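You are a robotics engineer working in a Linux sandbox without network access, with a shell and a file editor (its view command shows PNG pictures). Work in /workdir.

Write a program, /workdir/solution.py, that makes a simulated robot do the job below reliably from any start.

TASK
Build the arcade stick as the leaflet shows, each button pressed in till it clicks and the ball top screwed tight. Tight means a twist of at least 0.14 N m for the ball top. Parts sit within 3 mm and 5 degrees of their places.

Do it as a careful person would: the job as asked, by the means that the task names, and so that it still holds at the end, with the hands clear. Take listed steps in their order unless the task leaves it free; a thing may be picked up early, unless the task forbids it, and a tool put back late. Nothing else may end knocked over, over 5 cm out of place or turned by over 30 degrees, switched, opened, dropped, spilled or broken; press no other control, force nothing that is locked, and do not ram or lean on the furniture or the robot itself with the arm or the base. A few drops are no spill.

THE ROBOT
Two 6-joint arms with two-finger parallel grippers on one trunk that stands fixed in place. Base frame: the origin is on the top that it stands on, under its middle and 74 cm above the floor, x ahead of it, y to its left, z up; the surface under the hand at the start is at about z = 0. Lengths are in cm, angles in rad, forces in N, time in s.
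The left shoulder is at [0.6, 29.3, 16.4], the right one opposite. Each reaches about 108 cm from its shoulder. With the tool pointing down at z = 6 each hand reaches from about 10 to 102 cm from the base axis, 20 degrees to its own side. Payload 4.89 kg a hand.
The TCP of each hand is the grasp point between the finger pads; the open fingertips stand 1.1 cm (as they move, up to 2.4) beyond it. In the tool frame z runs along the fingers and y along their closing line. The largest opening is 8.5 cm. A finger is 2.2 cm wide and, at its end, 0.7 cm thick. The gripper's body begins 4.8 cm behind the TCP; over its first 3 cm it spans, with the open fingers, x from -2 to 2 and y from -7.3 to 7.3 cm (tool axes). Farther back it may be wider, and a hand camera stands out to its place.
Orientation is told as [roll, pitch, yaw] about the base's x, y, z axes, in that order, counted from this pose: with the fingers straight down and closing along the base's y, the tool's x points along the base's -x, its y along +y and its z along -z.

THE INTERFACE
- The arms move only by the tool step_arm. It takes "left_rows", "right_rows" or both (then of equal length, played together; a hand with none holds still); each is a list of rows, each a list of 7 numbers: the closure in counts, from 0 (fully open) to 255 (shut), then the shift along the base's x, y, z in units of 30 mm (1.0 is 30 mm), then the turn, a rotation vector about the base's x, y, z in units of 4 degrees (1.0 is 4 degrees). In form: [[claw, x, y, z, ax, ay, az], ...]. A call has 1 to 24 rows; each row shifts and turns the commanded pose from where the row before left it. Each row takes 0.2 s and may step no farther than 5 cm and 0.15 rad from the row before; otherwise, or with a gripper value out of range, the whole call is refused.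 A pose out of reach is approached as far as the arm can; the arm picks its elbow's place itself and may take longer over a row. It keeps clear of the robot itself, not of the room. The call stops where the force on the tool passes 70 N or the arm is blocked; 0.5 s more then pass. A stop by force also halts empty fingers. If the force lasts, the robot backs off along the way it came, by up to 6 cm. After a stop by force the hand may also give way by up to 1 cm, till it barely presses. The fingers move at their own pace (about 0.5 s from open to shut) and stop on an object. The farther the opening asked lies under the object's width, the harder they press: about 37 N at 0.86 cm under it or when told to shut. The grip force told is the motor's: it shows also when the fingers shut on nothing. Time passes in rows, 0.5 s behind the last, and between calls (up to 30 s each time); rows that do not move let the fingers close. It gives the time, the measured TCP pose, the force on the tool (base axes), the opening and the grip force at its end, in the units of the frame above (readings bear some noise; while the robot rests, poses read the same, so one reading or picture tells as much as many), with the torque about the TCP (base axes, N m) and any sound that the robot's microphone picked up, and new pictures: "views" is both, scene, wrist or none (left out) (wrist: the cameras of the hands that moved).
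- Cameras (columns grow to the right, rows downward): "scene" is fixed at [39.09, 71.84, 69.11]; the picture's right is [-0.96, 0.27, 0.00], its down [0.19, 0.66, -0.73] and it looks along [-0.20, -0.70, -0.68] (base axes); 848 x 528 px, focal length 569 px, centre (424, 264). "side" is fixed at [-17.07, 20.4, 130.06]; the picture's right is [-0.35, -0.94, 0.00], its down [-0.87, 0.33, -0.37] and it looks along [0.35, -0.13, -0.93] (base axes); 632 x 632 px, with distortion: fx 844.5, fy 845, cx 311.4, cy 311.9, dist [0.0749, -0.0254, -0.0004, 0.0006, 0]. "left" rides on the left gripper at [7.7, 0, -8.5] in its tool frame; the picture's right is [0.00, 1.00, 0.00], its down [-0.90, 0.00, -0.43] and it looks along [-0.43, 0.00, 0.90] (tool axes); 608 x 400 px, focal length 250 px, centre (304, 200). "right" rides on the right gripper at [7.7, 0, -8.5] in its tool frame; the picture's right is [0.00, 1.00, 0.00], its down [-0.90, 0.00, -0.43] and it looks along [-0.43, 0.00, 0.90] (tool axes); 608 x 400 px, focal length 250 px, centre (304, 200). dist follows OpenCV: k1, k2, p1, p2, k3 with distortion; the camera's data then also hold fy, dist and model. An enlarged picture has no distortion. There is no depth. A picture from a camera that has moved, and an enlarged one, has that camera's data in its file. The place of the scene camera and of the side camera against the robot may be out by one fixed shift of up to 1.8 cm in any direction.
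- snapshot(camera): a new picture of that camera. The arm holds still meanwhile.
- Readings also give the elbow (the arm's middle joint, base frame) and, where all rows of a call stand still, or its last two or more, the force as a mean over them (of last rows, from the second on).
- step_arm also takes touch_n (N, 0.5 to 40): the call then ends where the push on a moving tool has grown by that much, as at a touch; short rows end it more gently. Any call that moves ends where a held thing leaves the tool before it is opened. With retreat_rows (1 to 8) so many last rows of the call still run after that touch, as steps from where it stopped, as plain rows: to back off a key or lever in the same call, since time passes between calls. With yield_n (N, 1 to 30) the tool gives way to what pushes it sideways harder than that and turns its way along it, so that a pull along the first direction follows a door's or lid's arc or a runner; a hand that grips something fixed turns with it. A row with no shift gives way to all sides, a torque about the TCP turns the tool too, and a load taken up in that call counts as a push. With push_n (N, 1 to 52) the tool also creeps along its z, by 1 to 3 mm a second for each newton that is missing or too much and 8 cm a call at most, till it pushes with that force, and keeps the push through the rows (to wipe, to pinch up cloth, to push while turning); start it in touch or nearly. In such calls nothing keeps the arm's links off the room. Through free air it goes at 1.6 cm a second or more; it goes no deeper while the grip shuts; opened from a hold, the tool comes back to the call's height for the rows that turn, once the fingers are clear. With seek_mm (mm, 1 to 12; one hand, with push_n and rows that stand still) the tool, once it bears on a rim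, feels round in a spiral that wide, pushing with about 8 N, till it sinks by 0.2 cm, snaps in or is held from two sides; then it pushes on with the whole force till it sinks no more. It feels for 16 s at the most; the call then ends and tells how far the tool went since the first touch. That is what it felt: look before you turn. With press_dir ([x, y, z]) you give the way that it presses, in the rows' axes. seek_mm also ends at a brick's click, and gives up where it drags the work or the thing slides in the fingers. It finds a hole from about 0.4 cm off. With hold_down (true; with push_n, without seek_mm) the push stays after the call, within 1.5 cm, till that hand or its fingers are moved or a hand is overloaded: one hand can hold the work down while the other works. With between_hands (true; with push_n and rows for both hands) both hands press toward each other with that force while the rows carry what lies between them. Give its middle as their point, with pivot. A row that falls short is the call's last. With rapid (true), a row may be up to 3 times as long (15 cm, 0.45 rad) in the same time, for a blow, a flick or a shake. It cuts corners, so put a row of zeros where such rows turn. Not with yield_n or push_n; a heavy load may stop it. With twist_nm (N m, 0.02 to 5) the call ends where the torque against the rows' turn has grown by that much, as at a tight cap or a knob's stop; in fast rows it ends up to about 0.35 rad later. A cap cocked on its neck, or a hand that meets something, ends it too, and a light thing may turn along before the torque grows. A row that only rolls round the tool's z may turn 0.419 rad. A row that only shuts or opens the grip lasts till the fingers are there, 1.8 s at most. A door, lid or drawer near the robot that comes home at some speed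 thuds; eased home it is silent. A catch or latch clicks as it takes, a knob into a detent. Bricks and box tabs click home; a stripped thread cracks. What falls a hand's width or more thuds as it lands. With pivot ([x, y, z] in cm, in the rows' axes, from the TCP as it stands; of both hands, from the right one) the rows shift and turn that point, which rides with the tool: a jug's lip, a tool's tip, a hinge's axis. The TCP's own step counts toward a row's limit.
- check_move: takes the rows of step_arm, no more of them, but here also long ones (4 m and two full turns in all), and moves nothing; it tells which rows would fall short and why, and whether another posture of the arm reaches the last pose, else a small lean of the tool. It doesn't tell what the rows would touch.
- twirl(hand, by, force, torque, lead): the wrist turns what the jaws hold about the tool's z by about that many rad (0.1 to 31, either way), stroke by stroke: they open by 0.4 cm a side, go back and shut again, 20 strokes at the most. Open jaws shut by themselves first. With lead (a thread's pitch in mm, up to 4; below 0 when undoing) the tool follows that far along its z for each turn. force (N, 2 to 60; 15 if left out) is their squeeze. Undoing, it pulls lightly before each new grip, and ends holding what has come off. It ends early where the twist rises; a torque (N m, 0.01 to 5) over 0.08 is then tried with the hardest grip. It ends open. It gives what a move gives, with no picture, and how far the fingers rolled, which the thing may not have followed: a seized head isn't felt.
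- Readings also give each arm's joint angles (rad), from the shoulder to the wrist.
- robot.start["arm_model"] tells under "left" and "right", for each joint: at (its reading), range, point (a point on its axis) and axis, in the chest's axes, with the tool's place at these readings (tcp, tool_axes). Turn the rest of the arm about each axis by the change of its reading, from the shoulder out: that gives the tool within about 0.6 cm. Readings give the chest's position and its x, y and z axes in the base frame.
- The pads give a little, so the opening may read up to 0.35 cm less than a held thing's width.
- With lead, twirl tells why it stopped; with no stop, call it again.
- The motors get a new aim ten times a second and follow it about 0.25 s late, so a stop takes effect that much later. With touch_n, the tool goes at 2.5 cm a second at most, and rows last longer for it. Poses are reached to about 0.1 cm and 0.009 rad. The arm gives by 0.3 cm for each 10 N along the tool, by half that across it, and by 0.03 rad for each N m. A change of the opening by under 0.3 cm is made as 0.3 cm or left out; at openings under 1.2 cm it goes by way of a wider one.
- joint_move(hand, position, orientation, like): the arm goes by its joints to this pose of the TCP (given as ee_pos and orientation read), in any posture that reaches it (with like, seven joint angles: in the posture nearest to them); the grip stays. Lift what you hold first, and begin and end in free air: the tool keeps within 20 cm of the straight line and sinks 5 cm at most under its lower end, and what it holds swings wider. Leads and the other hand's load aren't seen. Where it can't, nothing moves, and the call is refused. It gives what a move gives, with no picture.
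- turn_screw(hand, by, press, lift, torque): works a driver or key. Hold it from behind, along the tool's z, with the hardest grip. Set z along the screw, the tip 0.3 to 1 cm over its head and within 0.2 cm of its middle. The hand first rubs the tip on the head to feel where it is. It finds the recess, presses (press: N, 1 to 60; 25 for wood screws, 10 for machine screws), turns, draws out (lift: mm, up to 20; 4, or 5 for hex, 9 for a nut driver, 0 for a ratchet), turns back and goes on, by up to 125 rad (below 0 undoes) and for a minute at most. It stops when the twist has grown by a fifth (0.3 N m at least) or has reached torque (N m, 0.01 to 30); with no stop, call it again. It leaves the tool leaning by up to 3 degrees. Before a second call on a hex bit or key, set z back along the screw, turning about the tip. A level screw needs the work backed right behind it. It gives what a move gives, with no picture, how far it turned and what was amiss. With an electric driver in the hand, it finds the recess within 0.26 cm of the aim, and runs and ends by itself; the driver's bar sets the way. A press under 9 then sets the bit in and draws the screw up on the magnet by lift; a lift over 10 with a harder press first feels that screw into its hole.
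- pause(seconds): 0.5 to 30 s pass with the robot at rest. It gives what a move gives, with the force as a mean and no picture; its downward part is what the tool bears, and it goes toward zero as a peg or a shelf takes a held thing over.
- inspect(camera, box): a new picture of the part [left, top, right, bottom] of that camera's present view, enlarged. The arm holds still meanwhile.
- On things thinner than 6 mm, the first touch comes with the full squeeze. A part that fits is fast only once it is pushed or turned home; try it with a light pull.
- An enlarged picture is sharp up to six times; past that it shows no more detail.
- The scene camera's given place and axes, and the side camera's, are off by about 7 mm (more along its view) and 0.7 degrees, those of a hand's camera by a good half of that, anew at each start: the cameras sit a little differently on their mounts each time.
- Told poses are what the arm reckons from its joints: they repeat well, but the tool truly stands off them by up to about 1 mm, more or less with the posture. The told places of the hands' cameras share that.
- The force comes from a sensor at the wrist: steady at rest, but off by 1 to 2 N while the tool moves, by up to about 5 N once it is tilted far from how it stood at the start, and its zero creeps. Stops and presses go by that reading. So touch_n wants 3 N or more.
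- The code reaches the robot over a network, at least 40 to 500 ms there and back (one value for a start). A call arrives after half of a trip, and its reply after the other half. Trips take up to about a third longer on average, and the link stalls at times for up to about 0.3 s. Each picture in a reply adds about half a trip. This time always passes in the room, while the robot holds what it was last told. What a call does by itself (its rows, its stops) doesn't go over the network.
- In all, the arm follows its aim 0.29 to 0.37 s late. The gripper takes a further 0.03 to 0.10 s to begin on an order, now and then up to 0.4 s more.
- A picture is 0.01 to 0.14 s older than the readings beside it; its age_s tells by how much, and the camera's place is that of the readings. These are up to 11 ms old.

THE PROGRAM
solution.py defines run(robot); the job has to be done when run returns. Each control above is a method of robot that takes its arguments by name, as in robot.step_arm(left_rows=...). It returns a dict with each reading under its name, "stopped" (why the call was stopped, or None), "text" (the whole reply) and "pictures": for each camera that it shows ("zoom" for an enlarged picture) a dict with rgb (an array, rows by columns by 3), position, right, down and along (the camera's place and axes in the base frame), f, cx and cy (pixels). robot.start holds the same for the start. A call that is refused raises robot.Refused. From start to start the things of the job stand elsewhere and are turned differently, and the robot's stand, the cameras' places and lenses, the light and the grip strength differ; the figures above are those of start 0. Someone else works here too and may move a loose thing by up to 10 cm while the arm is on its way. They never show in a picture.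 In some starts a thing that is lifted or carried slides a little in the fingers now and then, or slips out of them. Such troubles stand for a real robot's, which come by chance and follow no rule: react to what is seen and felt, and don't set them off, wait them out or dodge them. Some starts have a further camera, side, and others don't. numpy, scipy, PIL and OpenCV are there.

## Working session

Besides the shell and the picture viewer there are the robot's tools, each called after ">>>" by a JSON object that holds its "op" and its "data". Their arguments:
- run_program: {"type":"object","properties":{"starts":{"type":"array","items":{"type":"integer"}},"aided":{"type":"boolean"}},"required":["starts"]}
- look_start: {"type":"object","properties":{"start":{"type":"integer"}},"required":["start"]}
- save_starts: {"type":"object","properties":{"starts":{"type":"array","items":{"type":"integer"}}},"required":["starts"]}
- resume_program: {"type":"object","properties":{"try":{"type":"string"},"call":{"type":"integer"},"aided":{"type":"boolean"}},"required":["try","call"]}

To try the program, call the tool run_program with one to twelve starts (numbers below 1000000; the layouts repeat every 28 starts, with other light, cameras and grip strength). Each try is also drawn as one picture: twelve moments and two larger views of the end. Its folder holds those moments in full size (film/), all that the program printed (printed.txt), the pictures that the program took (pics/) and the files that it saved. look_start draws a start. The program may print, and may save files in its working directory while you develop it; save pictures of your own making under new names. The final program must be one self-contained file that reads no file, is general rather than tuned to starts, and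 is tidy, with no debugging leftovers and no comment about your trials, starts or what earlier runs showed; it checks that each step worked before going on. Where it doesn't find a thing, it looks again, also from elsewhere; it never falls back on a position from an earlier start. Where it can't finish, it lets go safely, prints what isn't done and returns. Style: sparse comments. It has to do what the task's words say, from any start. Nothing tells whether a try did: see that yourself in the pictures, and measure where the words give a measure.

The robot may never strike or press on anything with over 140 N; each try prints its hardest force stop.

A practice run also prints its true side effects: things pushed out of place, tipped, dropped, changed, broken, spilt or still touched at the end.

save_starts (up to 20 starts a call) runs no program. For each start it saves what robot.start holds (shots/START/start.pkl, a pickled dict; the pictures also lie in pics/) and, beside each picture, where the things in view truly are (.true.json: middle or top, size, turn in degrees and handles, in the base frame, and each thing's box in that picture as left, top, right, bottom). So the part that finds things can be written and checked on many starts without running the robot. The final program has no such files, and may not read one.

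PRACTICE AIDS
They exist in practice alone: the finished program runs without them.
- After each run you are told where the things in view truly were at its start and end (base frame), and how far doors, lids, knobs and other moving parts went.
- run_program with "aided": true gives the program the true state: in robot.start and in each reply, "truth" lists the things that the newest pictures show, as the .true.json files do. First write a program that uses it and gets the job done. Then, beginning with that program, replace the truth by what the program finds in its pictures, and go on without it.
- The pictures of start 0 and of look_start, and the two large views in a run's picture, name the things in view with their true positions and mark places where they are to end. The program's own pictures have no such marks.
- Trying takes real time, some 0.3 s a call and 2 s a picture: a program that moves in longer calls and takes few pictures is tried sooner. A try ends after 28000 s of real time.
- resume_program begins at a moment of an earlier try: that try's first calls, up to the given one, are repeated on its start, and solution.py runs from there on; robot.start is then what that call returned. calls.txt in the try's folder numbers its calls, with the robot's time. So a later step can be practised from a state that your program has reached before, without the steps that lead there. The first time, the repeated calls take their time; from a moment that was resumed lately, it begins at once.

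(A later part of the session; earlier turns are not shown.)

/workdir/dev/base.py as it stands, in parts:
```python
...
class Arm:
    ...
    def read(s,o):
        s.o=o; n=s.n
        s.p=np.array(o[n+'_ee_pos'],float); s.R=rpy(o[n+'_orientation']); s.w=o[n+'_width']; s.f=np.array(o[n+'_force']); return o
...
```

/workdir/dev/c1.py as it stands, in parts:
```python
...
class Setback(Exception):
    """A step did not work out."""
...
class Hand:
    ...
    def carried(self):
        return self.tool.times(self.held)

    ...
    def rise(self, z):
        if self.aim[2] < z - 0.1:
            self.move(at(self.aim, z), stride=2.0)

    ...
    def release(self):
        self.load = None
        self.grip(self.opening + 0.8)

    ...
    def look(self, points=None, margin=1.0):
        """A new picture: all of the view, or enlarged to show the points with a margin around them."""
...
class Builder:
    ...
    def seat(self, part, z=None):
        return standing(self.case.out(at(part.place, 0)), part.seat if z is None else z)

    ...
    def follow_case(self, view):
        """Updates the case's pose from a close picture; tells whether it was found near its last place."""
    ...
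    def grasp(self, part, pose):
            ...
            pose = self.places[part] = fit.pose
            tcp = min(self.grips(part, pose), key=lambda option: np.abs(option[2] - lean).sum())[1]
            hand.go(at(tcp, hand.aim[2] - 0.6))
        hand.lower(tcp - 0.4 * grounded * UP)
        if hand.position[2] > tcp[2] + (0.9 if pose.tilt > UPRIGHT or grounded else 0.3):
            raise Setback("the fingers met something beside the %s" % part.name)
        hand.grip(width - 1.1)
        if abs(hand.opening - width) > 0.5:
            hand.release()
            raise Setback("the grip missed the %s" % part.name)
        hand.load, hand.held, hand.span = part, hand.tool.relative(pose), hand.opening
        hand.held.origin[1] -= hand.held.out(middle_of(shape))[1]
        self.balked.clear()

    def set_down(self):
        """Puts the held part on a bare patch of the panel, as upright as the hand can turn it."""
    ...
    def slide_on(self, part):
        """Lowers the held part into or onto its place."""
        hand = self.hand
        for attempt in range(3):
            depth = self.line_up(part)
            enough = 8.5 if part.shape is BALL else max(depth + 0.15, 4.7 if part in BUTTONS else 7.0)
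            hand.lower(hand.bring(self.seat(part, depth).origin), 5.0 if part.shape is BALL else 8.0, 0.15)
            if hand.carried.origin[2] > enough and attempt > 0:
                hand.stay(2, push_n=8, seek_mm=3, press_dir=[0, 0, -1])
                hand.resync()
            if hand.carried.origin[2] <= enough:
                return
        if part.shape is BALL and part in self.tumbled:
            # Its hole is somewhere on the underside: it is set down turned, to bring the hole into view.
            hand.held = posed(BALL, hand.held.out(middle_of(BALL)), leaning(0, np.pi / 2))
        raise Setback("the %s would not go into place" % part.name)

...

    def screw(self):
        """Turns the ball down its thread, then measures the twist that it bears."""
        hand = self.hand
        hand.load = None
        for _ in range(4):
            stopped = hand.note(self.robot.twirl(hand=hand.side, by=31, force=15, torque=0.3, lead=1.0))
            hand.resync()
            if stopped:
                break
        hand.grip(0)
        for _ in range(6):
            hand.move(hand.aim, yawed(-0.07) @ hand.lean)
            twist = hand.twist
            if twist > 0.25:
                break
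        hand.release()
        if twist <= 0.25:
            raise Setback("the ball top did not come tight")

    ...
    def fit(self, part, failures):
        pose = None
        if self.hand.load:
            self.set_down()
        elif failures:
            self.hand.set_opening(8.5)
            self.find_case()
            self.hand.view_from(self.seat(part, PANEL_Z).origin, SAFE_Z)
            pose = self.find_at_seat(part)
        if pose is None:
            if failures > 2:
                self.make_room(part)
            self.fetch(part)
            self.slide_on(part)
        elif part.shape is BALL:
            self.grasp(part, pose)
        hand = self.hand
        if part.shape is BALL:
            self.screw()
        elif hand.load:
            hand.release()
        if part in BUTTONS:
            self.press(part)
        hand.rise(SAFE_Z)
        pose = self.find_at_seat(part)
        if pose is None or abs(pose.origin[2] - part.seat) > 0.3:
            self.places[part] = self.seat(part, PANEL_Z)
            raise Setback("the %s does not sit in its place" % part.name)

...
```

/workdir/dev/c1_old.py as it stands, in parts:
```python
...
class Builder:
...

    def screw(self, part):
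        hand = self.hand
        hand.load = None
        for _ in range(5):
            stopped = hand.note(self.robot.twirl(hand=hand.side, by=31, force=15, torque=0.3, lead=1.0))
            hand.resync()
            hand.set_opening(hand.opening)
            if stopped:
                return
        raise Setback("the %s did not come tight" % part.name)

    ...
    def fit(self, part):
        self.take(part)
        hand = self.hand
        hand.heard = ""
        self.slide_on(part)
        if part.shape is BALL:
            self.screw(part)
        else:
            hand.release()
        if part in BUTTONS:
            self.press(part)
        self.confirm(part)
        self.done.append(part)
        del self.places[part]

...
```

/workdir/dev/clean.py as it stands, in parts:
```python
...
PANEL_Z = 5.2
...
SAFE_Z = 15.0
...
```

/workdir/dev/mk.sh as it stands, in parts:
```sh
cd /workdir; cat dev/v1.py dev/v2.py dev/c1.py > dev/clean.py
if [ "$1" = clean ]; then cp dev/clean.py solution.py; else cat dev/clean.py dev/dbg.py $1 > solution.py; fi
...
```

```bash
cd /workdir && cat dev/v1.py
```

```text
"""Builds the arcade stick: eight buttons, then the shaft sleeve, the dust washer and the ball top.

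Lengths are in cm. Things are found by fitting their edges in the hand cameras' pictures.
"""
from dataclasses import dataclass

import cv2
import numpy as np
from scipy.optimize import least_squares
from scipy.spatial.transform import Rotation

UP = np.array([0.0, 0.0, 1.0])
TOOL_DOWN = np.diag([-1.0, 1.0, -1.0])
PANEL_Z = 5.2
TRAY_Z = 0.4
SHAFT_TOP = 8.6
CARRY_Z = 9.8
SAFE_Z = 15.0
SHAFT = (-7.8, -0.6)
SEAT_Z = 3.0
UPRIGHT = 0.15
FINGER_HALF = 1.1
PAD_BACK = 0.25     # the pads end this far behind the fingertips
CASE_HALF = np.array([13.0, 8.5])
LEAFLET_X = 39.0
BENCH = ((2.0, -58.0), (48.0, 58.0))
PATCHES = ((-6.5, 4.8), (-3.8, -4.5), (-3.6, 1.2))     # bare patches of the panel
PITCHES = (-0.45, -0.3, -0.15, 0.0, 0.3, 0.6, 0.9, 1.05, 1.2)


@dataclass(frozen=True)
class Shape:
    """A turned part, measured up from its foot. Without drums it is a ball."""
    width: float
    height: float
    pinch: float        # the height at which it is taken
    bite: float         # how far the fingertips go past that
    drums: tuple = ()   # (radius, bottom, top), the body first
    rings: tuple = ()   # (radius, height) of the edges that show


def button_shape(radius):
    body, rim, cap = radius - 0.195, radius - 0.079, radius - 0.395
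    return Shape(2 * radius, 3.1, 2.35, 0.5, ((body, 0.06, 2.15), (rim, 2.15, 2.5), (cap, 2.5, 2.86)),
                 ((body - 0.13, 0.0), (body, 0.06), (radius, 2.15), (rim, 2.5), (cap, 2.5), (cap, 2.86)))


LARGE = button_shape(1.65)
SMALL = button_shape(1.35)
SLEEVE = Shape(1.27, 2.4, 1.8, 0.6, ((0.635, 0.0, 2.4),), ((0.635, 0.0), (0.635, 2.4), (0.495, 2.4)))
WASHER = Shape(3.8, 0.2, 0.1, 0.4, ((1.87, 0.0, 0.2),), ((1.89, 0.0), (1.87, 0.2), (0.725, 0.2)))
BALL = Shape(3.48, 3.34, 1.6, 0.9)


@dataclass(frozen=True)
class Part:
    name: str
    shape: Shape
    place: tuple
    hue: float = None
    seat: float = SEAT_Z


# The leaflet's order, and each part's place on the panel (x away from the lever, y toward the label).
PARTS = (
    Part("small white button", SMALL, (-1.4, 5.8)),
    Part("small teal button", SMALL, (2.0, 5.8), 184),
    Part("large red button", LARGE, (0.8, 0.8), 2),
    Part("large yellow button", LARGE, (4.4, 2.0), 51),
    Part("large green button", LARGE, (8.1, 1.8), 130),
    Part("large blue button", LARGE, (0.4, -3.1), 221),
    Part("large orange button", LARGE, (4.0, -1.9), 26),
    Part("large purple button", LARGE, (7.7, -2.1), 271),
    Part("shaft sleeve", SLEEVE, SHAFT, None, PANEL_Z),
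    Part("dust washer", WASHER, SHAFT, None, PANEL_Z),
    Part("ball top", BALL, SHAFT, 2, 7.65),
)
BUTTONS = PARTS[:8]
WHITE = PARTS[0]


# ---------------------------------------------------------------- geometry

def turn(vector):
    return Rotation.from_rotvec(vector).as_matrix()


def yawed(angle):
    return turn([0.0, 0.0, angle])


def leaning(yaw, pitch):
    """A turn of the hand from pointing down; the pitch is about its closing line and lifts the camera."""
    return yawed(yaw) @ turn([0.0, pitch, 0.0])


def all_leans(count):
    """Turns that spread an axis evenly over all directions."""
    index = np.arange(count) + 0.5
    angles = np.stack([index * np.pi * (3 - np.sqrt(5)), np.arccos(1 - 2 * index / count)], 1)
    return Rotation.from_euler("ZY", angles).as_matrix()


def unit(vector):
    return vector / np.maximum(np.linalg.norm(vector, axis=-1, keepdims=True), 1e-9)


def at(point, z):
    return np.array([point[0], point[1], z], float)


def wrapped(angle):
    return (angle + np.pi) % (2 * np.pi) - np.pi


def tip_reach(opening):
    """How far the fingertips stand beyond the TCP."""
    return float(np.interp(opening, [0, 1.2, 2.2, 3.2, 4.2, 5.2, 6.5, 8.5],
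                           [2.4, 2.43, 2.4, 2.34, 2.22, 2.05, 1.77, 1.07]))


def hand_boxes(opening):
    """Boxes around the palm and the fingers, in the tool's frame."""
    half, tip = opening / 2, tip_reach(opening)
    boxes = [((-3.8, -4.0, -14), (3.8, 4.0, -7.0))]
    for side in (-1, 1):
        for depth, inner, outer, back, front in ((1.22, half + 0.03, half + 0.9, tip - 4, tip + 0.1),
                                                 (0.95, half + 0.5, half + 1.7, tip - 5, tip - 0.8),
                                                 (2.1, half - 0.1, half + 2.6, tip - 7, tip - 3.5),
                                                 (2.1, 1.0, half + 4.5, -9, tip - 6.0)):
            low, high = sorted((side * inner, side * outer))
            boxes.append(((-depth, low, back), (depth, high, front)))
    return boxes


def hand_points(opening):
    """Points all over the hand, its camera and its flange."""
    boxes = hand_boxes(opening) + [((5.5, -2.2, -11), (10, 2.2, -6.5)), ((-5.5, -5.5, -24), (5.5, 5.5, -17))]
    return np.concatenate([np.stack(np.meshgrid(*np.linspace(low, high, 5).T), -1).reshape(-1, 3)
                           for low, high in boxes])


@dataclass
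class Pose:
    origin: np.ndarray
    axes: np.ndarray

    def out(self, local):
        return self.origin + np.asarray(local, float) @ self.axes.T

    def into(self, world):
        return (np.asarray(world, float) - self.origin) @ self.axes

    def times(self, other):
        return Pose(self.out(other.origin), self.axes @ other.axes)

    def relative(self, other):
        return Pose(self.into(other.origin), self.axes.T @ other.axes)

    @property
    def tilt(self):
        return float(np.arccos(np.clip(self.axes[2, 2], -1, 1)))

    @property
    def heading(self):
        """The way in which it is tilted."""
        return float(np.arctan2(self.axes[1, 2], self.axes[0, 2]))

    @property
    def yaw(self):
        return float(np.arctan2(self.axes[1, 0], self.axes[0, 0]))


def standing(point, z):
    return Pose(at(point, z), np.eye(3))


def middle_of(shape):
    return (shape.height - shape.width / 2 if shape is BALL else shape.height / 2) * UP


def posed(shape, middle, axes):
    return Pose(middle - axes @ middle_of(shape), axes)


def pointing(shape, middle, axis, least_tilt):
    """The pose with that axis; upright if it is tilted by less than least_tilt."""
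    tilt = np.arccos(np.clip(axis[2], -1, 1))
    return posed(shape, middle, leaning(np.arctan2(axis[1], axis[0]), tilt * (tilt > least_tilt)))


def rolled(pose, middle):
    """The ball's pose once it has rolled a short way to there; if nearly upright, it settles on its flat foot."""
    way = middle - pose.out(middle_of(BALL))
    axis = turn(np.cross(UP, way) / (BALL.width / 2)) @ pose.axes[:, 2]
    return pointing(BALL, middle, axis if np.linalg.norm(way) < 2.5 else UP, 0.35)


def can_rest(shape, pose):
    return shape is not WASHER or np.sin(pose.tilt) < 0.9


def rest_height(shape, tilt):
    """How high the middle of a part is when it touches a floor with that tilt."""
    if shape is BALL:
        return shape.width / 2 if tilt > 0.2 else middle_of(shape)[2]
    corners = shape.rings + ((0.0, shape.height),)
    return max(radius * np.sin(tilt) + (shape.height / 2 - z) * np.cos(tilt) for radius, z in corners)


def circle(centre, radius, spacing):
    angle = np.linspace(0, 2 * np.pi, max(12, int(2 * np.pi * radius / spacing)), endpoint=False)
    radial = np.stack([np.cos(angle), np.sin(angle), 0 * angle], 1)
    return np.asarray(centre, float) + radius * radial, np.cross(UP, radial)


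def line(start, end, spacing):
    start, end = np.asarray(start, float), np.asarray(end, float)
    count = max(1, int(np.linalg.norm(end - start) / spacing))
    points = start + np.outer((np.arange(count) + 0.5) / count, end - start)
    return points, np.tile(unit(end - start), (count, 1))


def joined(edges):
    return np.concatenate([e[0] for e in edges]), np.concatenate([e[1] for e in edges])


def behind(shape, points, eye, margin):
    """Which points the part hides from the eye; all in the part's frame."""
    ray = eye - points
    if shape is BALL:
        start = points - middle_of(shape)
        t = np.clip(-(start * ray).sum(1) / (ray * ray).sum(1), 0, 1)
        return np.linalg.norm(start + t[:, None] * ray, axis=1) < shape.width / 2 + margin
    rise = np.where(np.abs(ray[:, 2]) < 1e-6, 1e-6, ray[:, 2])
    nearest = -(points[:, :2] * ray[:, :2]).sum(1) / np.maximum((ray[:, :2] ** 2).sum(1), 1e-9)
    hidden = np.zeros(len(points), bool)
    for radius, bottom, top in shape.drums:
        ends = (np.array([[bottom - margin], [top + margin]]) - points[:, 2]) / rise
        enter, leave = np.maximum(ends.min(0), 0), ends.max(0)
        t = np.clip(nearest, enter, leave)
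        gap = np.linalg.norm(points[:, :2] + t[:, None] * ray[:, :2], axis=1)
        hidden |= (enter < leave) & (gap < radius + margin)
    return hidden


def part_edges(shape, pose, eye, spacing=0.1):
    """Points and tangents on the edges of a part that the eye sees."""
    eye = pose.into(eye)
    spacing *= min(1.0, shape.width / 2.5)
    if shape is BALL:
        radius = shape.width / 2
        centre = middle_of(shape)
        sight, sine = unit(eye - centre), radius / np.linalg.norm(eye - centre)
        across = unit(np.cross(sight, [0.3, 1.0, 0.1]))
        frame = np.stack([across, np.cross(sight, across), sight])
        points, tangents = circle(radius * sine * UP, radius * np.sqrt(1 - sine ** 2), spacing)
        return pose.out(centre + points @ frame), tangents @ frame @ pose.axes.T
    edges = [circle(z * UP, radius, spacing) for radius, z in shape.rings]
    radius, bottom, top = shape.drums[0]
    bearing, distance = np.arctan2(eye[1], eye[0]), np.hypot(eye[0], eye[1])
    for side in (-1, 1) if distance > radius * 1.2 else ():
        angle = bearing + side * np.arccos(radius / distance)
        rim = radius * np.array([np.cos(angle), np.sin(angle)])
        edges.append(line(at(rim, bottom), at(rim, top), spacing))
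    points, tangents = joined(edges)
    seen = ~behind(shape, points, eye, -0.006)
    return pose.out(points[seen]), tangents[seen] @ pose.axes.T


def panel_edges(filled, spacing):
    """The panel's print, rim and open holes, in the case's frame (z = 0 on the panel)."""
    edges = [circle(at(b.place, 0), b.shape.width / 2 - 0.12, spacing) for b in BUTTONS if b not in filled]
    centre = at(SHAFT, 0)
    edges.append(circle(centre, 2.7, spacing * 1.5))
    for quarter in range(4):
        corners = centre + np.array([[3.05, -0.53, 0], [3.92, 0, 0], [3.05, 0.53, 0]]) @ yawed(quarter * np.pi / 2)
        for start, end in zip(corners, np.roll(corners, 1, 0)):
            edges.append(line(0.88 * start + 0.12 * end, 0.12 * start + 0.88 * end, spacing * 0.7))
    for y in (-4.9, -5.85, -8.15, 8.15):
        edges.append(line([-12, y, 0], [12, y, 0], spacing * 4))
    for x in (-12.65, 12.65):
        edges.append(line([x, -4.5, 0], [x, 7.5, 0], spacing * 4))
    return joined(edges)


# ---------------------------------------------------------------- pictures

def edge_field(image, blur, floor):
    """The edges' normals as doubled angles, with a length near 1 on a clear edge; and their strength."""
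    smooth = cv2.GaussianBlur(np.sqrt(image.astype(np.float32) / 255 + 0.02), (0, 0), blur)
    gx, gy = (cv2.Sobel(smooth, cv2.CV_32F, dx, 1 - dx, scale=blur / 8) for dx in (1, 0))
    strength = (gx * gx + gy * gy).sum(2)
    field = np.dstack([(gx * gx - gy * gy).sum(2), 2 * (gx * gy).sum(2)])
    return field / (strength + floor ** 2)[..., None], np.sqrt(strength)


def sample(image, pixels):
    flat = pixels.astype(np.float32).reshape(len(pixels), -1, 2)
    values = cv2.remap(image, flat[..., 0], flat[..., 1], cv2.INTER_LINEAR)
    return values.reshape(pixels.shape[:-1] + image.shape[2:])


def doubled(normals):
    return np.stack([normals[:, 0] ** 2 - normals[:, 1] ** 2, 2 * normals[:, 0] * normals[:, 1]], 1)


class View:
    """A hand camera's picture, with the camera's place put right by its mount error."""

    def __init__(self, picture, mount, tool, opening):
        self.rgb = picture["rgb"]
        self.f = float(picture["f"])
        self.centre = np.array([picture["cx"], picture["cy"]], float) - 0.5
        axes = np.stack([picture["right"], picture["down"], picture["along"]], 1)
        self.told = Pose(np.array(picture["position"], float), Rotation.from_matrix(axes).as_matrix())
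        self.tool, self.opening = tool, opening
        self.covers = []
        self.fields = {}
        self.remount(mount)

    def remount(self, mount):
        self.camera = self.told.times(Pose(mount[:3], turn(mount[3:])))
        self.eye = self.camera.origin

    def project(self, points):
        local = self.camera.into(points)
        return self.centre + self.f * local[..., :2] / np.maximum(local[..., 2:], 0.5)

    def on_plane(self, pixels, z):
        flat = (np.asarray(pixels, float) - self.centre) / self.f
        rays = np.concatenate([flat, np.ones(flat.shape[:-1] + (1,))], -1) @ self.camera.axes.T
        return self.eye + rays * (z - self.eye[2]) / np.minimum(rays[..., 2:], -1e-3)

    def scale(self, point):
        """Pixels a centimetre at that point."""
        return self.f / max(self.camera.into(point)[2], 3.0)

    def field(self, blur):
        if blur not in self.fields:
            self.fields[blur] = edge_field(self.rgb, blur, 0.012)
        return self.fields[blur]

    def sees(self, points, covers=True):
        """Which points lie in the picture and not behind the hand or what it holds."""
        pixels = self.project(points)
        seen = ((pixels > 3) & (pixels < np.array(self.rgb.shape[1::-1]) - 4)).all(1)
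        local = self.tool.into(points)
        ray = self.tool.into(self.eye) - local
        ray[np.abs(ray) < 1e-6] = 1e-6
        for low, high in hand_boxes(self.opening):
            a, b = (low - local) / ray, (high - local) / ray
            seen &= np.maximum(np.minimum(a, b).max(1), 0) > np.maximum(a, b).min(1)
        for shape, pose in self.covers if covers else ():
            seen &= ~behind(shape, pose.into(points), pose.into(self.eye), 0.1)
        return seen

    def outline(self, points, tangents, covers=True):
        """The seen points, their pixels and their normals in the picture."""
        seen = self.sees(points, covers)
        points = points[seen]
        pixels = self.project(points)
        along = unit(self.project(points + 0.02 * tangents[seen]) - pixels)
        return points, pixels, np.stack([-along[:, 1], along[:, 0]], 1)

    def find_edges(self, pixels, normals, reach):
        """For each pixel, the offset along its normal to the best edge within reach, and a weight."""
        blur = 1.0 if reach < 7 else 2.0
        field, strength = self.field(blur)
        steps = np.arange(-reach - blur, reach + blur + 0.01, blur / 2)
        track = pixels[:, None] + steps[:, None] * normals[:, None]
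        agree = np.clip((sample(field, track) * doubled(normals)[:, None]).sum(2), 0, 1)
        power = sample(strength, track)
        peak = (power[:, 1:-1] >= power[:, :-2]) & (power[:, 1:-1] > power[:, 2:])
        merit = peak * (agree ** 3 * power ** 0.3 * np.exp(-(steps / reach) ** 2))[:, 1:-1]
        rows, best = np.arange(len(pixels)), merit.argmax(1) + 1
        before, here, after = (power[rows, best + k] for k in (-1, 0, 1))
        shift = np.clip((after - before) / np.maximum(2 * (2 * here - before - after), 1e-9), -0.5, 0.5)
        weight = (merit[rows, best - 1] > 0) * np.clip(agree[rows, best] * 1.6 - 0.5, 0, 1)
        return steps[best] + shift * blur / 2, weight

    def best_shift(self, pixels, normals, reach):
        """The shift of a whole outline, within reach, that lays it best on the picture's edges."""
        blur = 1.0 if reach < 16 else 2.0
        grid = np.arange(-reach, reach + 0.01, max(blur, reach / 20))
        shifts = np.stack(np.meshgrid(grid, grid), -1).reshape(-1, 2)
        keep = slice(None, None, max(1, len(pixels) // 120))
        values = sample(self.field(blur)[0], pixels[keep, None] + shifts)
        return shifts[(values * doubled(normals[keep])[:, None]).sum((0, 2)).argmax()]


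@dataclass
class Fit:
    pose: Pose
    quality: float = 0.0
    count: int = 0
    matches: tuple = None


def fit_edges(view, model, pose, slack, search=0.0, frame=None, covers=True):
    """Moves a pose until the model's edges lie on the picture's.

    slack says how freely it may shift along and turn about the frame's axes.
    """
    frame = np.eye(3) if frame is None else frame
    slack = np.maximum(slack, 1e-5)
    moved = np.zeros(6)
    fit = Fit(pose)
    for stage, reach in enumerate(([search] if search else []) + [0.2, 0.12, 0.08, 0.05, 0.05, 0.0]):
        points, pixels, normals = view.outline(*model(fit.pose), covers)
        if len(points) < 15:
            return Fit(pose)
        scale = view.scale(points.mean(0))
        if search and stage == 0:
            offsets, weight = normals @ view.best_shift(pixels, normals, reach * scale), np.ones(len(points))
        else:
            offsets, weight = view.find_edges(pixels, normals, max(2.0, (reach or 0.05) * scale))
        if not reach:
            close = weight * (np.abs(offsets) < max(0.9, 0.03 * scale))
            matches = fit.pose.into(points), pixels + offsets[:, None] * normals, normals, close
            return Fit(fit.pose, float(close.mean()), len(points), matches)
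        arms = points - fit.pose.origin
        motions = [np.tile(axis, (len(points), 1)) for axis in frame.T] + [np.cross(axis, arms) for axis in frame.T]
        slopes = np.stack([((view.project(points + 1e-3 * m) - pixels) * normals).sum(1) / 1e-3 for m in motions], 1)
        noise, step = max(0.5, 0.25 * reach * scale), np.zeros(6)
        for round_ in range(5):
            trust = weight / (1 + ((offsets - slopes @ step) / (noise * max(1, 3 - round_))) ** 2)
            weighted = slopes.T * trust * min(1.0, 30 / len(points)) / noise ** 2
            step = np.linalg.solve(weighted @ slopes + np.diag(slack ** -2), weighted @ offsets - moved / slack ** 2)
        moved += step
        fit = Fit(Pose(fit.pose.origin + frame @ step[:3], turn(frame @ step[3:]) @ fit.pose.axes))


def fit_part(view, shape, pose, slack, search=0.0, frame=None, floor=-1.0):
    """Fits a part's pose; what lies under the floor is taken to be hidden."""
    def model(guess):
        points, tangents = part_edges(shape, guess, view.eye)
        return points[points[:, 2] > floor], tangents[points[:, 2] > floor]

    return fit_edges(view, model, pose, slack, search, frame, covers=False)
```

```bash
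cd /workdir && cat dev/v2.py; cat dev/dbg.py; cat dev/sum.sh; cat dev/lg.sh
```

```text
def fit_case(view, pose, filled, slack, search=0.0):
    points, tangents = panel_edges(filled, 0.15)
    seated = [(b.shape, standing(b.place, SEAT_Z - PANEL_Z)) for b in BUTTONS if b in filled]

    def model(case):
        eye = case.into(view.eye)
        edges = [(points, tangents)] + [part_edges(shape, place, eye, 0.5) for shape, place in seated]
        local, along = joined(edges)
        seen = local[:, 2] > -0.1
        for shape, place in seated:
            seen &= ~behind(shape, place.into(local), place.into(eye), -0.01)
        return case.out(local[seen]), along[seen] @ case.axes.T

    return fit_edges(view, model, pose, slack, search)


def adjust_mount(shots, mount, case):
    """The camera's mount error and the case's pose that agree best with all shots, and the error left."""
    def misfit(values):
        guess = Pose(at(values[6:8], PANEL_Z), yawed(values[8]))
        errors = [values[:3] * 0.15, values[3:6] * 10]
        for view, fit in shots:
            local, pixels, normals, weight = fit.matches
            view.remount(values[:6])
            offsets = ((view.project(guess.out(local)) - pixels) * normals).sum(1)
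            errors.append(offsets * weight / view.scale(guess.origin))
        return np.concatenate(errors)

    best = least_squares(misfit, np.r_[mount, case.origin[:2], case.yaw], x_scale="jac")
    return best.x[:6], Pose(at(best.x[6:8], PANEL_Z), yawed(best.x[8])), np.sqrt(np.mean(best.fun ** 2))


class Chart:
    """A picture redrawn as a level plane seen from above; rows run along x, columns along y."""

    def __init__(self, view, z, density):
        corners = view.on_plane(np.array([[0, 0], [1, 0], [0, 1], [1, 1]]) * view.rgb.shape[1::-1], z)
        low = np.maximum(corners[:, :2].min(0), BENCH[0])
        high = np.maximum(np.minimum(corners[:, :2].max(0), BENCH[1]), low + 5)
        x, y = np.meshgrid(*(np.arange(a, b, 1 / density) for a, b in zip(low, high)), indexing="ij")
        self.points = np.dstack([x, y, np.full_like(x, z)])
        self.density = density
        finer = view.scale(view.on_plane(np.array(view.rgb.shape[1::-1]) / 2, z)) / density
        self.rgb = sample(cv2.GaussianBlur(view.rgb, (0, 0), max(0.3, 0.35 * finer)), view.project(self.points))
        seen = view.sees(self.points.reshape(-1, 3)).reshape(x.shape)
        self.seen = cv2.erode(seen.astype(np.uint8), np.ones((3, 3), np.uint8)) > 0

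    def field(self, spread):
        return cv2.GaussianBlur(edge_field(self.rgb, 0.8, 0.012)[0] * self.seen[..., None], (0, 0), spread)

    def match(self, field, points, tangents):
        """How well an outline about each point of the chart lies on the edges."""
        cells = np.round(points[:, :2] * self.density).astype(int)
        half = np.abs(cells).max()
        stencil = np.zeros((2 * half + 1, 2 * half + 1, 2), np.float32)
        np.add.at(stencil, tuple((cells + half).T), doubled(tangents[:, :2] * [1, -1]) / len(points))
        return sum(cv2.filter2D(field[..., k], -1, stencil[..., k], borderType=cv2.BORDER_CONSTANT) for k in (0, 1))

    def mean(self, image, radius):
        half = int(np.ceil(radius * self.density))
        disc = (np.hypot(*np.mgrid[-half:half + 1, -half:half + 1]) <= radius * self.density).astype(np.float32)
        return cv2.filter2D(image.astype(np.float32), -1, disc / disc.sum())

    def bar(self, image, length, width):
        """How well a bar of that size, turned any way, stands out from what is right around it."""
        scores = []
        for angle in np.arange(8) * np.pi / 8:
            along, across = np.abs(np.tensordot(yawed(angle)[:2, :2], np.mgrid[-16:17, -16:17] / self.density, 1))
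            outside = np.maximum(along - length / 2, across - width / 2)
            core, rim = outside < -0.1, np.abs(outside - 0.5) < 0.2
            scores.append(cv2.filter2D(image, -1, core / core.sum() - 2 * rim / rim.sum()))
        return np.max(scores, axis=0)

    def peaks(self, score, least, count=4):
        score, found = np.where(self.seen, score, -1.0), []
        while len(found) < count and score.max() > least:
            point = self.points[np.unravel_index(score.argmax(), score.shape)]
            found.append((float(score.max()), point))
            score[np.linalg.norm(self.points - point, axis=2) < 2.2] = -1
        return found


def search_case(view, filled):
    chart = Chart(view, PANEL_Z, 4)
    field = chart.field(0.9)
    points, tangents = panel_edges((), 0.25)
    guesses = []
    for angle in np.radians(np.arange(0, 360, 4)):
        axes = yawed(angle)
        score = chart.match(field, points @ axes.T, tangents @ axes.T)
        guesses.append((score.max(), Pose(chart.points[np.unravel_index(score.argmax(), score.shape)], axes)))
    guesses.sort(key=lambda guess: -guess[0])
    fits = [fit_case(view, pose, filled, [0.5, 0.5, 0.4, 0.005, 0.005, 0.04], 0.4) for _, pose in guesses[:4]]
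    return max(fits, key=lambda fit: fit.quality * min(fit.count, 300))


def colour_share(rgb, part):
    """How clearly each pixel has the part's colour, from 0 to 1."""
    hue, saturation, value = np.moveaxis(cv2.cvtColor(rgb.astype(np.float32) / 255, cv2.COLOR_RGB2HSV), -1, 0)
    if part is WHITE:
        return 1.0 * ((saturation < 0.24) & (value > 0.3))
    if part.hue is None:
        return 1.0 * ((saturation < 0.24) | (value < 0.2))
    near = np.abs((hue - part.hue + 180) % 360 - 180) < (11 if part.hue < 200 else 20)
    return near * (value > 0.08) * np.clip((saturation - (0.2 if part.hue > 100 else 0.3)) / 0.2, 0, 1)


def relative_light(image, size):
    return (image + 8.0) / (cv2.medianBlur(image, size) + 8.0)


def over_case(view, case, points):
    """Which points lie on the panel as the camera sees them."""
    local = case.into(view.on_plane(view.project(points), PANEL_Z))
    return (np.abs(local[..., :2]) < CASE_HALF).all(-1)


def spot(view, part, case, z):
    """Likely places of a part's middle, with their scores, the best first."""
    shape, radius = part.shape, part.shape.width / 2
    chart = Chart(view, z + {WASHER: 1.2, SLEEVE: 0.9}.get(shape, 0.7 * shape.height), 8)
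    chart.seen &= (over_case(view, case, chart.points) == (z >= PANEL_Z)) & (chart.points[..., 0] < LEAFLET_X + 1)
    colour = colour_share(chart.rgb, part)
    if shape is SLEEVE:
        dark = np.clip((0.85 - relative_light(chart.rgb.max(2), 81)) / 0.35, 0, 1)
        return chart.peaks(chart.bar(colour * dark, shape.height, shape.width), 0.15)
    colour = colour * chart.seen
    if shape is WASHER:
        field = chart.field(0.8)
        outer, inner = (chart.match(field, *circle((0, 0, 0), r, 0.1)) for r in (radius, 0.7))
        return chart.peaks((0.7 * outer + 0.3 * inner) * chart.mean(colour, radius), 0.15)
    if part is WHITE:
        colour = colour * np.clip((relative_light(chart.rgb.min(2), 61) - 1.05) / 0.3, 0, 1)
    core, near, far = (chart.mean(colour, r) for r in (0.8 * radius, radius + 1, radius + 2))
    around = (far * (radius + 2) ** 2 - near * (radius + 1) ** 2) / (2 * radius + 3)
    return chart.peaks(core - 2 * around + 0.2 * near, 0.2)


def has_colour(view, part, pose):
    shape = part.shape
    inside = [circle(z * UP, 0.3 * shape.width, 0.2) for z in (0.5 * shape.height, 0.85 * shape.height)]
    pixels = view.project(pose.out(joined(inside)[0]))
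    return colour_share(sample(view.rgb, pixels[None]), part).mean() > 0.35


def least_quality(part):
    """The share of a part's edges that must show; those of the white one wash out in bright light."""
    return 0.35 if part is WHITE else 0.48


def sure_quality(part):
    """The share that ends a search; a part without a hue is more easily mistaken."""
    return 0.6 if part.hue is None else 0.48


def hiding(floor):
    """The height under which a part on that floor can't be seen: it may have sunk into a hole of the panel."""
    return floor - (0.1 if floor == PANEL_Z else 2.0)


def fit_standing(view, shape, middle, floor):
    """The best fit of an upright part that is seen about that point: on the floor, its peg or in a hole."""
    heights = [floor] + [floor + 1.2] * (shape is WASHER) + [SEAT_Z] * (floor == PANEL_Z and shape in (SMALL, LARGE))
    poses = [standing(view.on_plane(view.project(middle), z + 0.6 * shape.height), z) for z in heights]
    fits = [fit_part(view, shape, pose, [1, 1, 0.3, 0, 0, 0], 1.2, floor=hiding(floor)) for pose in poses]
    return max(fits, key=lambda fit: fit.quality)


def fit_fallen(view, shape, middle, floor):
    """The best fit of a part that is seen about that point and may lie or lean in any way."""
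    poses = []
    for axes in all_leans(80)[:80 if shape in (SMALL, LARGE) else 44]:
        z = floor + rest_height(shape, Pose(middle, axes).tilt)
        poses.append(posed(shape, view.on_plane(view.project(middle), z), axes))
    for search in (1.0, 0.3):
        fits = [fit_part(view, shape, pose, [1, 1, 0.3, 0.3, 0.3, 0.3], search, floor=hiding(floor)) for pose in poses]
        fits.sort(key=lambda fit: -fit.quality * min(fit.count, 120) * can_rest(shape, fit.pose))
        poses = [fit.pose for fit in fits[:10]]
    return fits[0]


def fit_all_round(views, shape, pose, floor):
    """Fits a pose to pictures from several sides in turn; the worst picture doesn't count for its quality."""
    slack = [0.3, 0.3, 0.02] + [0.1 * (shape is not BALL)] * 3
    for search in (0.6, 0.0, 0.0):
        qualities = []
        for view in views:
            fit = fit_part(view, shape, pose, slack, search, view.camera.axes, hiding(floor))
            pose = fit.pose if fit.quality > 0.3 else pose
            qualities.append(fit.quality)
    return Fit(pose, float(np.mean(sorted(qualities)[1:])))


def find_hole(view, middle):
    """The way from the ball's middle to its hole, if the picture shows that as a dark, sharp-edged spot."""
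    poses = [posed(BALL, middle, axes) for axes in all_leans(2000) if -axes[:, 2] @ unit(view.eye - middle) > 0.45]
    inside, around = (sample(view.rgb[..., 0], view.project([pose.out(circle(0 * UP, r, 1)[0]) for pose in poses]))
                      for r in (0.17, 0.5))
    contrast = np.percentile(around, 25, axis=1) - inside.mean(1)
    rim, along = circle(0 * UP, 0.33, 0.04)
    fits = [fit_edges(view, lambda pose: (pose.out(rim), along @ pose.axes.T), poses[k], [0.2, 0.2, 0, 0, 0, 0],
                      frame=poses[k].axes) for k in np.argsort(-contrast)[:12] if contrast[k] > 5]
    fit = max(fits, key=lambda f: f.quality, default=Fit(poses[0]))
    return unit(fit.pose.origin - middle) if fit.quality > 0.6 else None


# ---- practice only
import functools, time as _time, pickle as _pickle
np.set_printoptions(precision=2, suppress=True, linewidth=200)
_log = open("log.txt", "w")
_state = {"depth": 0, "pic": 0, "truth": {}, "t": 0, "call": 0}
def _say(*a):
    _log.write("%3d %4.0f " % (_state["call"], _state["t"]) + " " * _state["depth"] + " ".join(str(x) for x in a) + "\n"); _log.flush()
def _fmt(x):
    if isinstance(x, Pose): return "P(%s ax%s yaw%.1f)" % (x.origin, x.axes[:, 2].round(3).tolist(), np.degrees(x.yaw))
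    if isinstance(x, Fit): return "%s q%.2f n%d" % (_fmt(x.pose), x.quality, x.count)
    if isinstance(x, Part): return x.name
    if isinstance(x, Shape): return "w%.1f" % x.width
    if isinstance(x, View): return "v%d" % getattr(x, "n", -1)
    if isinstance(x, Hand): return x.side
    if isinstance(x, (tuple, list)): return "(" + ", ".join(_fmt(y) for y in x) + ")"
    if isinstance(x, float): return "%.2f" % x
    return str(x)
class _Robot:
    def __init__(s, r): s._r = r; s.start = r.start; s.Refused = r.Refused
    def __getattr__(s, k):
        f = getattr(s._r, k)
        def call(**kw):
            o = f(**kw); _state["call"] += 1; _state["t"] = o.get("t", _state["t"])
            for t in o.get("truth", []) or []: _state["truth"][t["name"]] = t
            if k in ("inspect", "snapshot"): return o
            if k == "step_arm" and kw.get("right_rows", kw.get("left_rows"))[0][0] == 255: _state["tw"] = o[("right" if "right_rows" in kw else "left") + "_torque"][2]
            if k == "check_move":
                if "fall short" in o["text"] and _state.get("lastcheck") != _state["call"] - 1: _say("check", o["text"][30:130])
                _state["lastcheck"] = _state["call"]
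                return o
            extra = [l[:260] for l in o["text"].split("\n") if not l.startswith(("stops so far", "left_", "right_", "chest", "t:", "left joints", "right joints", "head pan"))]
            extra = [l.split(";")[0].replace("the force on the tool changed by as much as was asked", "touch") if l.startswith("stopped in") else l for l in extra]
            side = kw.get("hand") or ("left" if "left_rows" in kw else "right")
            opts = {a: b for a, b in kw.items() if not a.endswith("_rows")}
            if (extra or opts) and side + "_ee_pos" in o: _say(k, opts, o[side + "_ee_pos"], "F", o[side + "_force"], "w", o[side + "_width"], "g", o[side + "_gripper_force"], extra)
            elif extra: _say(k, extra)
            return o
        return call
def _wrap(cls, name, after=None):
    f = getattr(cls, name)
    @functools.wraps(f)
    def g(s, *a, **k):
        _say(">", name, *[_fmt(x) for x in a if isinstance(x, (Part, Hand))]); _state["depth"] += 1
        try: r = f(s, *a, **k)
        except Setback as e:
            _say("SETBACK", e); raise
        finally: _state["depth"] -= 1
        if r is not None or after: _say("<", name, _fmt(r), after(s, *a) if after else "")
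        return r
    setattr(cls, name, g)
def _tr(s, p=None, *a):
    t = _state["truth"].get(p.name if isinstance(p, Part) else "arcade stick case")
    return "TRUE %s tilt %s z%s yaw %s" % (t["centre"], t["tilt"], t["foot_top_z"], t["yaw"]) if t else ""
for _n, _f in list(vars(Builder).items()):
    if callable(_f) and _n not in ("__init__", "other", "use", "identify", "follow_case", "seat", "floor", "room", "grips", "placings", "choose", "scan", "resembles", "search", "searches", "leans", "pinches"):
        _wrap(Builder, _n, {"calibrate": lambda s: "%s %s %s" % (s.hand.mount * [1, 1, 1, 100, 100, 100], _fmt(s.case), _tr(s)), "locate": _tr, "grasp": lambda s, p, q: _fmt(s.hand.held), "check_hold": lambda s: _fmt(s.hand.held) + _tr(s, s.hand.load), "fit": _tr, "set_down": lambda s: _fmt(list(s.places.values())[-1]), "examine": _tr, "find_at_seat": _tr, "screw": lambda s: "twist %.2f" % _state.get("tw", 0)}.get(_n))
_look = Hand.look
def _look2(s, *a, **k):
    v = _look(s, *a, **k); _state["pic"] += 1; v.n = _state["pic"]; v.drawn = 0
    cv2.imwrite("v%03d.png" % v.n, v.rgb[..., ::-1])
    _pickle.dump(dict(f=v.f, centre=v.centre, told=(v.told.origin, v.told.axes), mount=s.mount, tool=(v.tool.origin, v.tool.axes), opening=v.opening, truth=dict(_state["truth"]), call=_state["call"], extra=_state.get("extra")), open("v%03d.pkl" % v.n, "wb"))
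    return v
Hand.look = _look2
_fit_edges = fit_edges
def fit_edges(view, model, pose, slack, search=0.0, *a, **k):
    r = _fit_edges(view, model, pose, slack, search, *a, **k)
    if not _state.get("quiet"): _say("fit", _fmt(view), _fmt(r), "d", r.pose.origin - pose.origin)
    return r
def _hush(f):
    def g(*a, **k):
        _state["quiet"] = _state.get("quiet", 0) + 1
        try: r = f(*a, **k)
        finally: _state["quiet"] -= 1
        _say(" fit", _fmt(a[0]), f.__name__, _fmt(r)); return r
    return g
fit_fallen, fit_all_round, find_hole = _hush(fit_fallen), _hush(fit_all_round), _hush(find_hole)
_choose = Builder.choose
def _choose2(s, part, options, opening, wanted):
    r = _choose(s, part, options, opening, wanted)
    if r: _say("choose", r[0], "rpy", Rotation.from_matrix(r[1]).as_euler("xyz"), "room %.2f" % s.room(Pose(r[0], r[1] @ TOOL_DOWN).out(hand_points(opening)), part), "wrist z %.0f" % s.hand.wrist(r[0], r[1])[:, 2].min())
    return r
Builder.choose = _choose2
_run = run
def run(robot):
    _run(_Robot(robot))
for d in "$@"; do echo "== $d"; grep -E "SETBACK|heard: [^s]|left the|slid |slip|stopped: [^t]" $d/log.txt | awk '{k=$0; sub(/^ *[0-9]+ +[0-9]+ +/,"",k); if(k!=p) print; p=k}' | sed 's/  */ /g' | cut -c1-${W:-200} | head -${N:-8}; done
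# lg.sh run part nlines
awk -v p="> complete $2" 'index($0,p){f=1;print;next} f&&/> complete/{exit} f' $1/log.txt | grep -vE " fit v|> (find_case|locate|grasp|check_hold|line_up|find_at_seat|fetch|slide_on|press|fit )|< find_case|< line_up" | awk '{k=$0; sub(/^ *[0-9]+ +[0-9]+ +/,"",k); if(k!=p) print; p=k}' | sed 's/  */ /g; s/stopped in row [0-9]* (\(right\|left\) hand): //; s/step_arm //' | cut -c1-${W:-190} | sed -n "${4:-1},${3:-40}p"
```

```bash
cd /workdir && ls runs | tail -15; W=200 sh dev/lg.sh runs/028_start63 "ball" 80
```

```text
027_start59
027_start60
027_start61
028_start50
028_start51
028_start52
028_start56
028_start62
028_start63
028_start64
028_start65
028_start66
028_start67
028_start68
028_start69
333 381 > complete ball top
347 399 < locate P([25.41 29.45 0.56] ax[0.0, 0.0, 1.0] yaw0.0) 
348 399 choose [25.41 29.45 3.56] rpy [0. 0. 0.] room 6.38 wrist z 28
353 406 {'touch_n': 5.0} [25.39, 29.39, 3.5] F [-1.1, -0.9, 1.2] w 4.36 g 0.2 []
354 407 < grasp None P([-0.02 0. 2.99] ax[0.002, -0.002, -1.0] yaw-179.8)
356 408 choose [30.81 8.23 10.59] rpy [0. 0. 0.] room 1.52 wrist z 35
358 410 < check_hold None P([ 0.05 -0.02 2.79] ax[0.009, -0.004, -1.0] yaw-179.8)
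362 414 {'touch_n': 5.0} [30.99, 8.33, 11.53] F [-0.8, -0.4, 1.1] w 3.46 g 28.4 ['touch']
363 414 choose [30.97 8.31 10.39] rpy [0. 0. 0.] room 1.50 wrist z 35
366 416 < check_hold None P([ 0.07 -0.07 2.79] ax[0.011, -0.006, -1.0] yaw-179.8)
370 420 {'touch_n': 5.0} [31.02, 8.33, 11.53] F [-0.5, -0.6, 0.9] w 3.46 g 27.9 ['touch']
371 431 {'push_n': 8, 'seek_mm': 3, 'press_dir': [0, 0, -1]} [30.97, 7.32, 11.2] F [-2.8, -4.3, 6.7] w 3.46 g 28.3 ['the right tool went since the first touch: [-0.04, -1.04, -0.32]']
371 431 > screw
372 451 twirl {'hand': 'right', 'by': 31, 'force': 15, 'torque': 0.3, 'lead': 1.0} [31.06, 7.74, 11.02] F [-0.9, -0.9, 0.0] w 0.0 g 25.1 ['fingers rolled: 1.745', 'strokes: 2', 'stopped: the grip shut
380 459 SETBACK the ball top did not come tight
385 465 < find_at_seat None 
393 473 < locate P([28.2 6.12 5.36] ax[0.0, -0.0, 1.0] yaw-0.0) 
394 473 choose [28.2 6.12 8.36] rpy [0. 0. 0.] room 0.67 wrist z 33
399 480 {'touch_n': 5.0} [28.31, 6.08, 8.34] F [-0.7, -0.5, 0.3] w 4.39 g 0.0 []
400 481 < grasp None P([0.01 0. 2.95] ax[-0.0, -0.0, -1.0] yaw-179.8)
402 482 choose [30.89 8.18 10.55] rpy [0. 0. 0.] room 1.52 wrist z 35
404 484 < check_hold None P([ 0.02 -0.03 2.98] ax[0.001, -0.002, -1.0] yaw-179.8)
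408 488 {'touch_n': 5.0} [30.94, 8.33, 11.69] F [-1.0, -0.9, 1.3] w 3.46 g 27.7 ['touch']
409 488 choose [30.9 8.31 10.58] rpy [0. 0. 0.] room 1.49 wrist z 35
412 489 < check_hold None P([-0.02 -0.05 2.98] ax[-0.002, -0.003, -1.0] yaw-179.8)
416 493 {'touch_n': 5.0} [30.86, 8.28, 11.7] F [-0.9, -0.8, 1.3] w 3.46 g 27.5 ['touch']
417 511 {'push_n': 8, 'seek_mm': 3, 'press_dir': [0, 0, -1]} [30.74, 8.53, 11.65] F [-2.3, -2.9, 7.7] w 3.46 g 27.6 ['the right tool went since the first touch: [-0.15, 0.27, -0.01]']
418 511 choose [30.9 8.32 10.58] rpy [0. 0. 0.] room 1.47 wrist z 35
421 513 < check_hold None P([-0.05 -0.03 2.92] ax[-0.005, -0.002, -1.0] yaw-179.8)
425 516 {'touch_n': 5.0} [30.93, 8.34, 11.68] F [-1.2, -1.2, 0.6] w 3.46 g 26.7 ['touch']
426 534 {'push_n': 8, 'seek_mm': 3, 'press_dir': [0, 0, -1]} [31.03, 8.58, 11.67] F [-3.1, 0.0, 6.3] w 3.46 g 27.2 ['the right tool went since the first touch: [0.12, 0.25, -0.01]']
426 534 SETBACK the ball top would not go into place
426 534 > set_down
428 535 choose [29.41 2.95 8.12] rpy [0. 0. 0.] room 0.41 wrist z 32
431 543 {'touch_n': 5.0} [29.44, 2.94, 8.28] F [-1.0, -0.2, 0.4] w 3.46 g 27.4 ['touch']
433 546 < set_down None P([29.51 2.9 5.36] ax[-0.0, 0.002, 1.0] yaw0.1)
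438 547 > examine ball top
446 560 fit (v136, v137, v138, v139) fit_all_round P([29.5 2.98 5.31] ax[-0.0, -0.0, 1.0] yaw0.0) q0.98 n0
446 560 < examine P([30.18 2.54 8.29] ax[-0.423, 0.278, -0.862] yaw-33.3) q0.98 n0 
446 560 < locate P([30.18 2.54 8.29] ax[-0.423, 0.278, -0.862] yaw-33.3) 
447 560 choose [29.38 3.16 8.3 ] rpy [ 0. -0.15 -0.97] room 0.65 wrist z 32
452 572 {'touch_n': 5.0} [29.41, 3.19, 8.24] F [-0.8, -0.8, 0.5] w 4.36 g 0.1 []
453 573 < grasp None P([-0.97 0.31 0.1 ] ax[0.59, -0.193, 0.784] yaw155.3)
454 574 > set_down
456 575 choose [27.69 13.39 7.45] rpy [0. 1.2 1.05] room 0.28 wrist z 16
460 589 {'touch_n': 5.0} [27.67, 13.43, 7.54] F [-0.7, 1.1, 2.8] w 3.46 g 28.2 ['touch']
462 592 < set_down None P([27.53 13.81 6.6 ] ax[-0.301, -0.917, 0.261] yaw-166.1)
467 596 > examine ball top
475 608 fit (v144, v145, v146, v147) fit_all_round P([26.4 10.2 5.36] ax[0.0, -0.0, 1.0] yaw0.0) q0.98 n0
475 608 < examine P([26.66 10.9 8.37] ax[-0.165, -0.44, -0.883] yaw69.4) q0.98 n0 
475 608 < locate P([26.66 10.9 8.37] ax[-0.165, -0.44, -0.883] yaw69.4) 
476 608 choose [26.19 10.19 8.35] rpy [ 0. -0.15 0.03] room 0.70 wrist z 31
480 620 {'touch_n': 5.0} [26.19, 10.22, 8.33] F [-0.9, -0.8, -0.1] w 4.39 g 0.1 []
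481 621 < grasp None P([-0.49 0.69 0.06] ax[0.316, -0.43, 0.846] yaw107.7)
482 622 > set_down
484 623 choose [27.72 13.44 7.44] rpy [0. 1.2 1.05] room 0.26 wrist z 16
487 634 {'touch_n': 5.0} [27.76, 13.45, 7.47] F [-1.4, 1.5, 3.0] w 3.46 g 29.4 ['touch']
489 637 < set_down None P([27.23 13.9 6.99] ax[-0.077, -0.997, -0.013] yaw175.2)
494 641 > examine ball top
502 654 fit (v152, v153, v154, v155) fit_all_round P([26.37 11.89 5.33] ax[0.0, -0.0, 1.0] yaw0.0) q0.94 n0
502 654 < examine P([26.25 13.46 7.22] ax[0.069, -0.981, -0.181] yaw94.0) q0.94 n0 
502 654 < locate P([26.25 13.46 7.22] ax[0.069, -0.981, -0.181] yaw94.0) 
503 654 choose [26.09 11.58 8.27] rpy [ 0. -0.3 0.86] room 0.42 wrist z 28
507 664 {'touch_n': 5.0} [26.16, 11.56, 8.23] F [-1.2, -0.8, -0.5] w 4.39 g 0.1 []
508 665 < grasp None P([-1.14 1.11 1.41] ax[0.717, -0.697, -0.033] yaw37.1)
509 666 > set_down
511 667 choose [27.7 13.39 7.42] rpy [0. 1.2 1.05] room 0.25 wrist z 16
514 677 {'touch_n': 5.0} [27.71, 13.46, 7.47] F [-0.7, 1.7, 2.5] w 3.46 g 30.4 ['touch']
516 680 < set_down None P([26.3 13.24 5.89] ax[0.486, -0.547, 0.682] yaw-127.5)
521 684 > examine ball top
529 697 fit (v160, v161, v162, v163) fit_all_round P([27.09 12.62 5.32] ax[0.0, 0.0, 1.0] yaw0.0) q0.92 n0
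529 697 < examine P([27.09 12.62 5.32] ax[0.0, 0.0, 1.0] yaw0.0) q0.92 n0 
529 697 < locate P([26.31 13.33 5.72] ax[0.489, -0.444, 0.751] yaw-42.2) 
530 697 choose [27.09 12.62 8.33] rpy [0. 0. 2.8] room 0.61 wrist z 33
534 704 {'touch_n': 5.0} [27.14, 12.67, 8.27] F [-0.6, -0.7, -0.2] w 4.36 g 0.1 []
535 705 < grasp None P([-0.99 -0.41 2.57] ax[0.606, 0.253, -0.754] yaw22.5)
536 707 > set_down
538 708 choose [30.23 2.91 8.08] rpy [0. 0.6 0. ] room 0.28 wrist z 28
542 721 {'touch_n': 5.0} [30.31, 2.87, 8.1] F [-0.5, 0.9, 0.5] w 3.35 g 27.1 ['touch']
544 724 < set_down None P([29.68 2.46 5.42] ax[-0.078, 0.253, 0.964] yaw163.2)
```

```bash
cd /workdir && cp dev/c1.py dev/c1_028.py && python3 - <<'EOF'
p='dev/c1.py'
s=open(p).read()
old='''            if hand.carried.origin[2] <= enough:
                return
'''
new='''            off = np.linalg.norm((hand.carried.origin - self.seat(part).origin)[:2])
            if hand.carried.origin[2] <= enough and off < 0.6:
                return
'''
assert s.count(old)==1
s=s.replace(old,new)
old='''        hand.release()
        if twist <= 0.25:
            raise Setback("the ball top did not come tight")
'''
new='''        hand.release()
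        hand.rise(SAFE_Z)
        if twist <= 0.25:
            self.tumbled.add(part)
            raise Setback("the %s did not come tight" % part.name)
        self.follow_case(hand.look(self.seat(part, PANEL_Z).origin, 4.2))
'''
assert s.count(old)==1
s=s.replace(old,new)
s=s.replace("    def screw(self):\n","    def screw(self, part):\n").replace("            self.screw()\n","            self.screw(part)\n")
open(p,'w').write(s)
p='dev/dbg.py'
s=open(p).read()
s=s.replace('"screw": lambda s: ','"screw": lambda s, p: ')
open(p,'w').write(s)
EOF
ls shots | head -50 | tr '\n' ' '; ls shots/0 shots/0/pics 2>/dev/null; grep -h "went since" runs/02[4-8]*/log.txt | sed 's/.*went since the first touch: //' | sort | uniq -c | sort -rn | head -30; ls runs/028_start50 | head -8; ls runs/028_start50 | tail -8
```

```text
0 1 10 11 12 13 14 15 16 17 18 19 2 20 21 22 23 24 25 26 27 3 4 5 6 7 8 9 shots/0:
pics
start.pkl

shots/0/pics:
000_left.json
000_left.png
000_left.true.json
000_right.json
000_right.png
000_right.true.json
000_scene.json
000_scene.png
000_scene.true.json
000_side.json
000_side.png
000_side.true.json
      1 [0.12, 0.25, -0.01]']
      1 [-0.15, 0.27, -0.01]']
      1 [-0.04, -1.04, -0.32]']
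calls.txt
film
film.png
log.txt
pics
printed.txt
solution.py
v001.pkl
v082.pkl
v082.png
v083.pkl
v083.png
v084.pkl
v084.png
v085.pkl
v085.png
```

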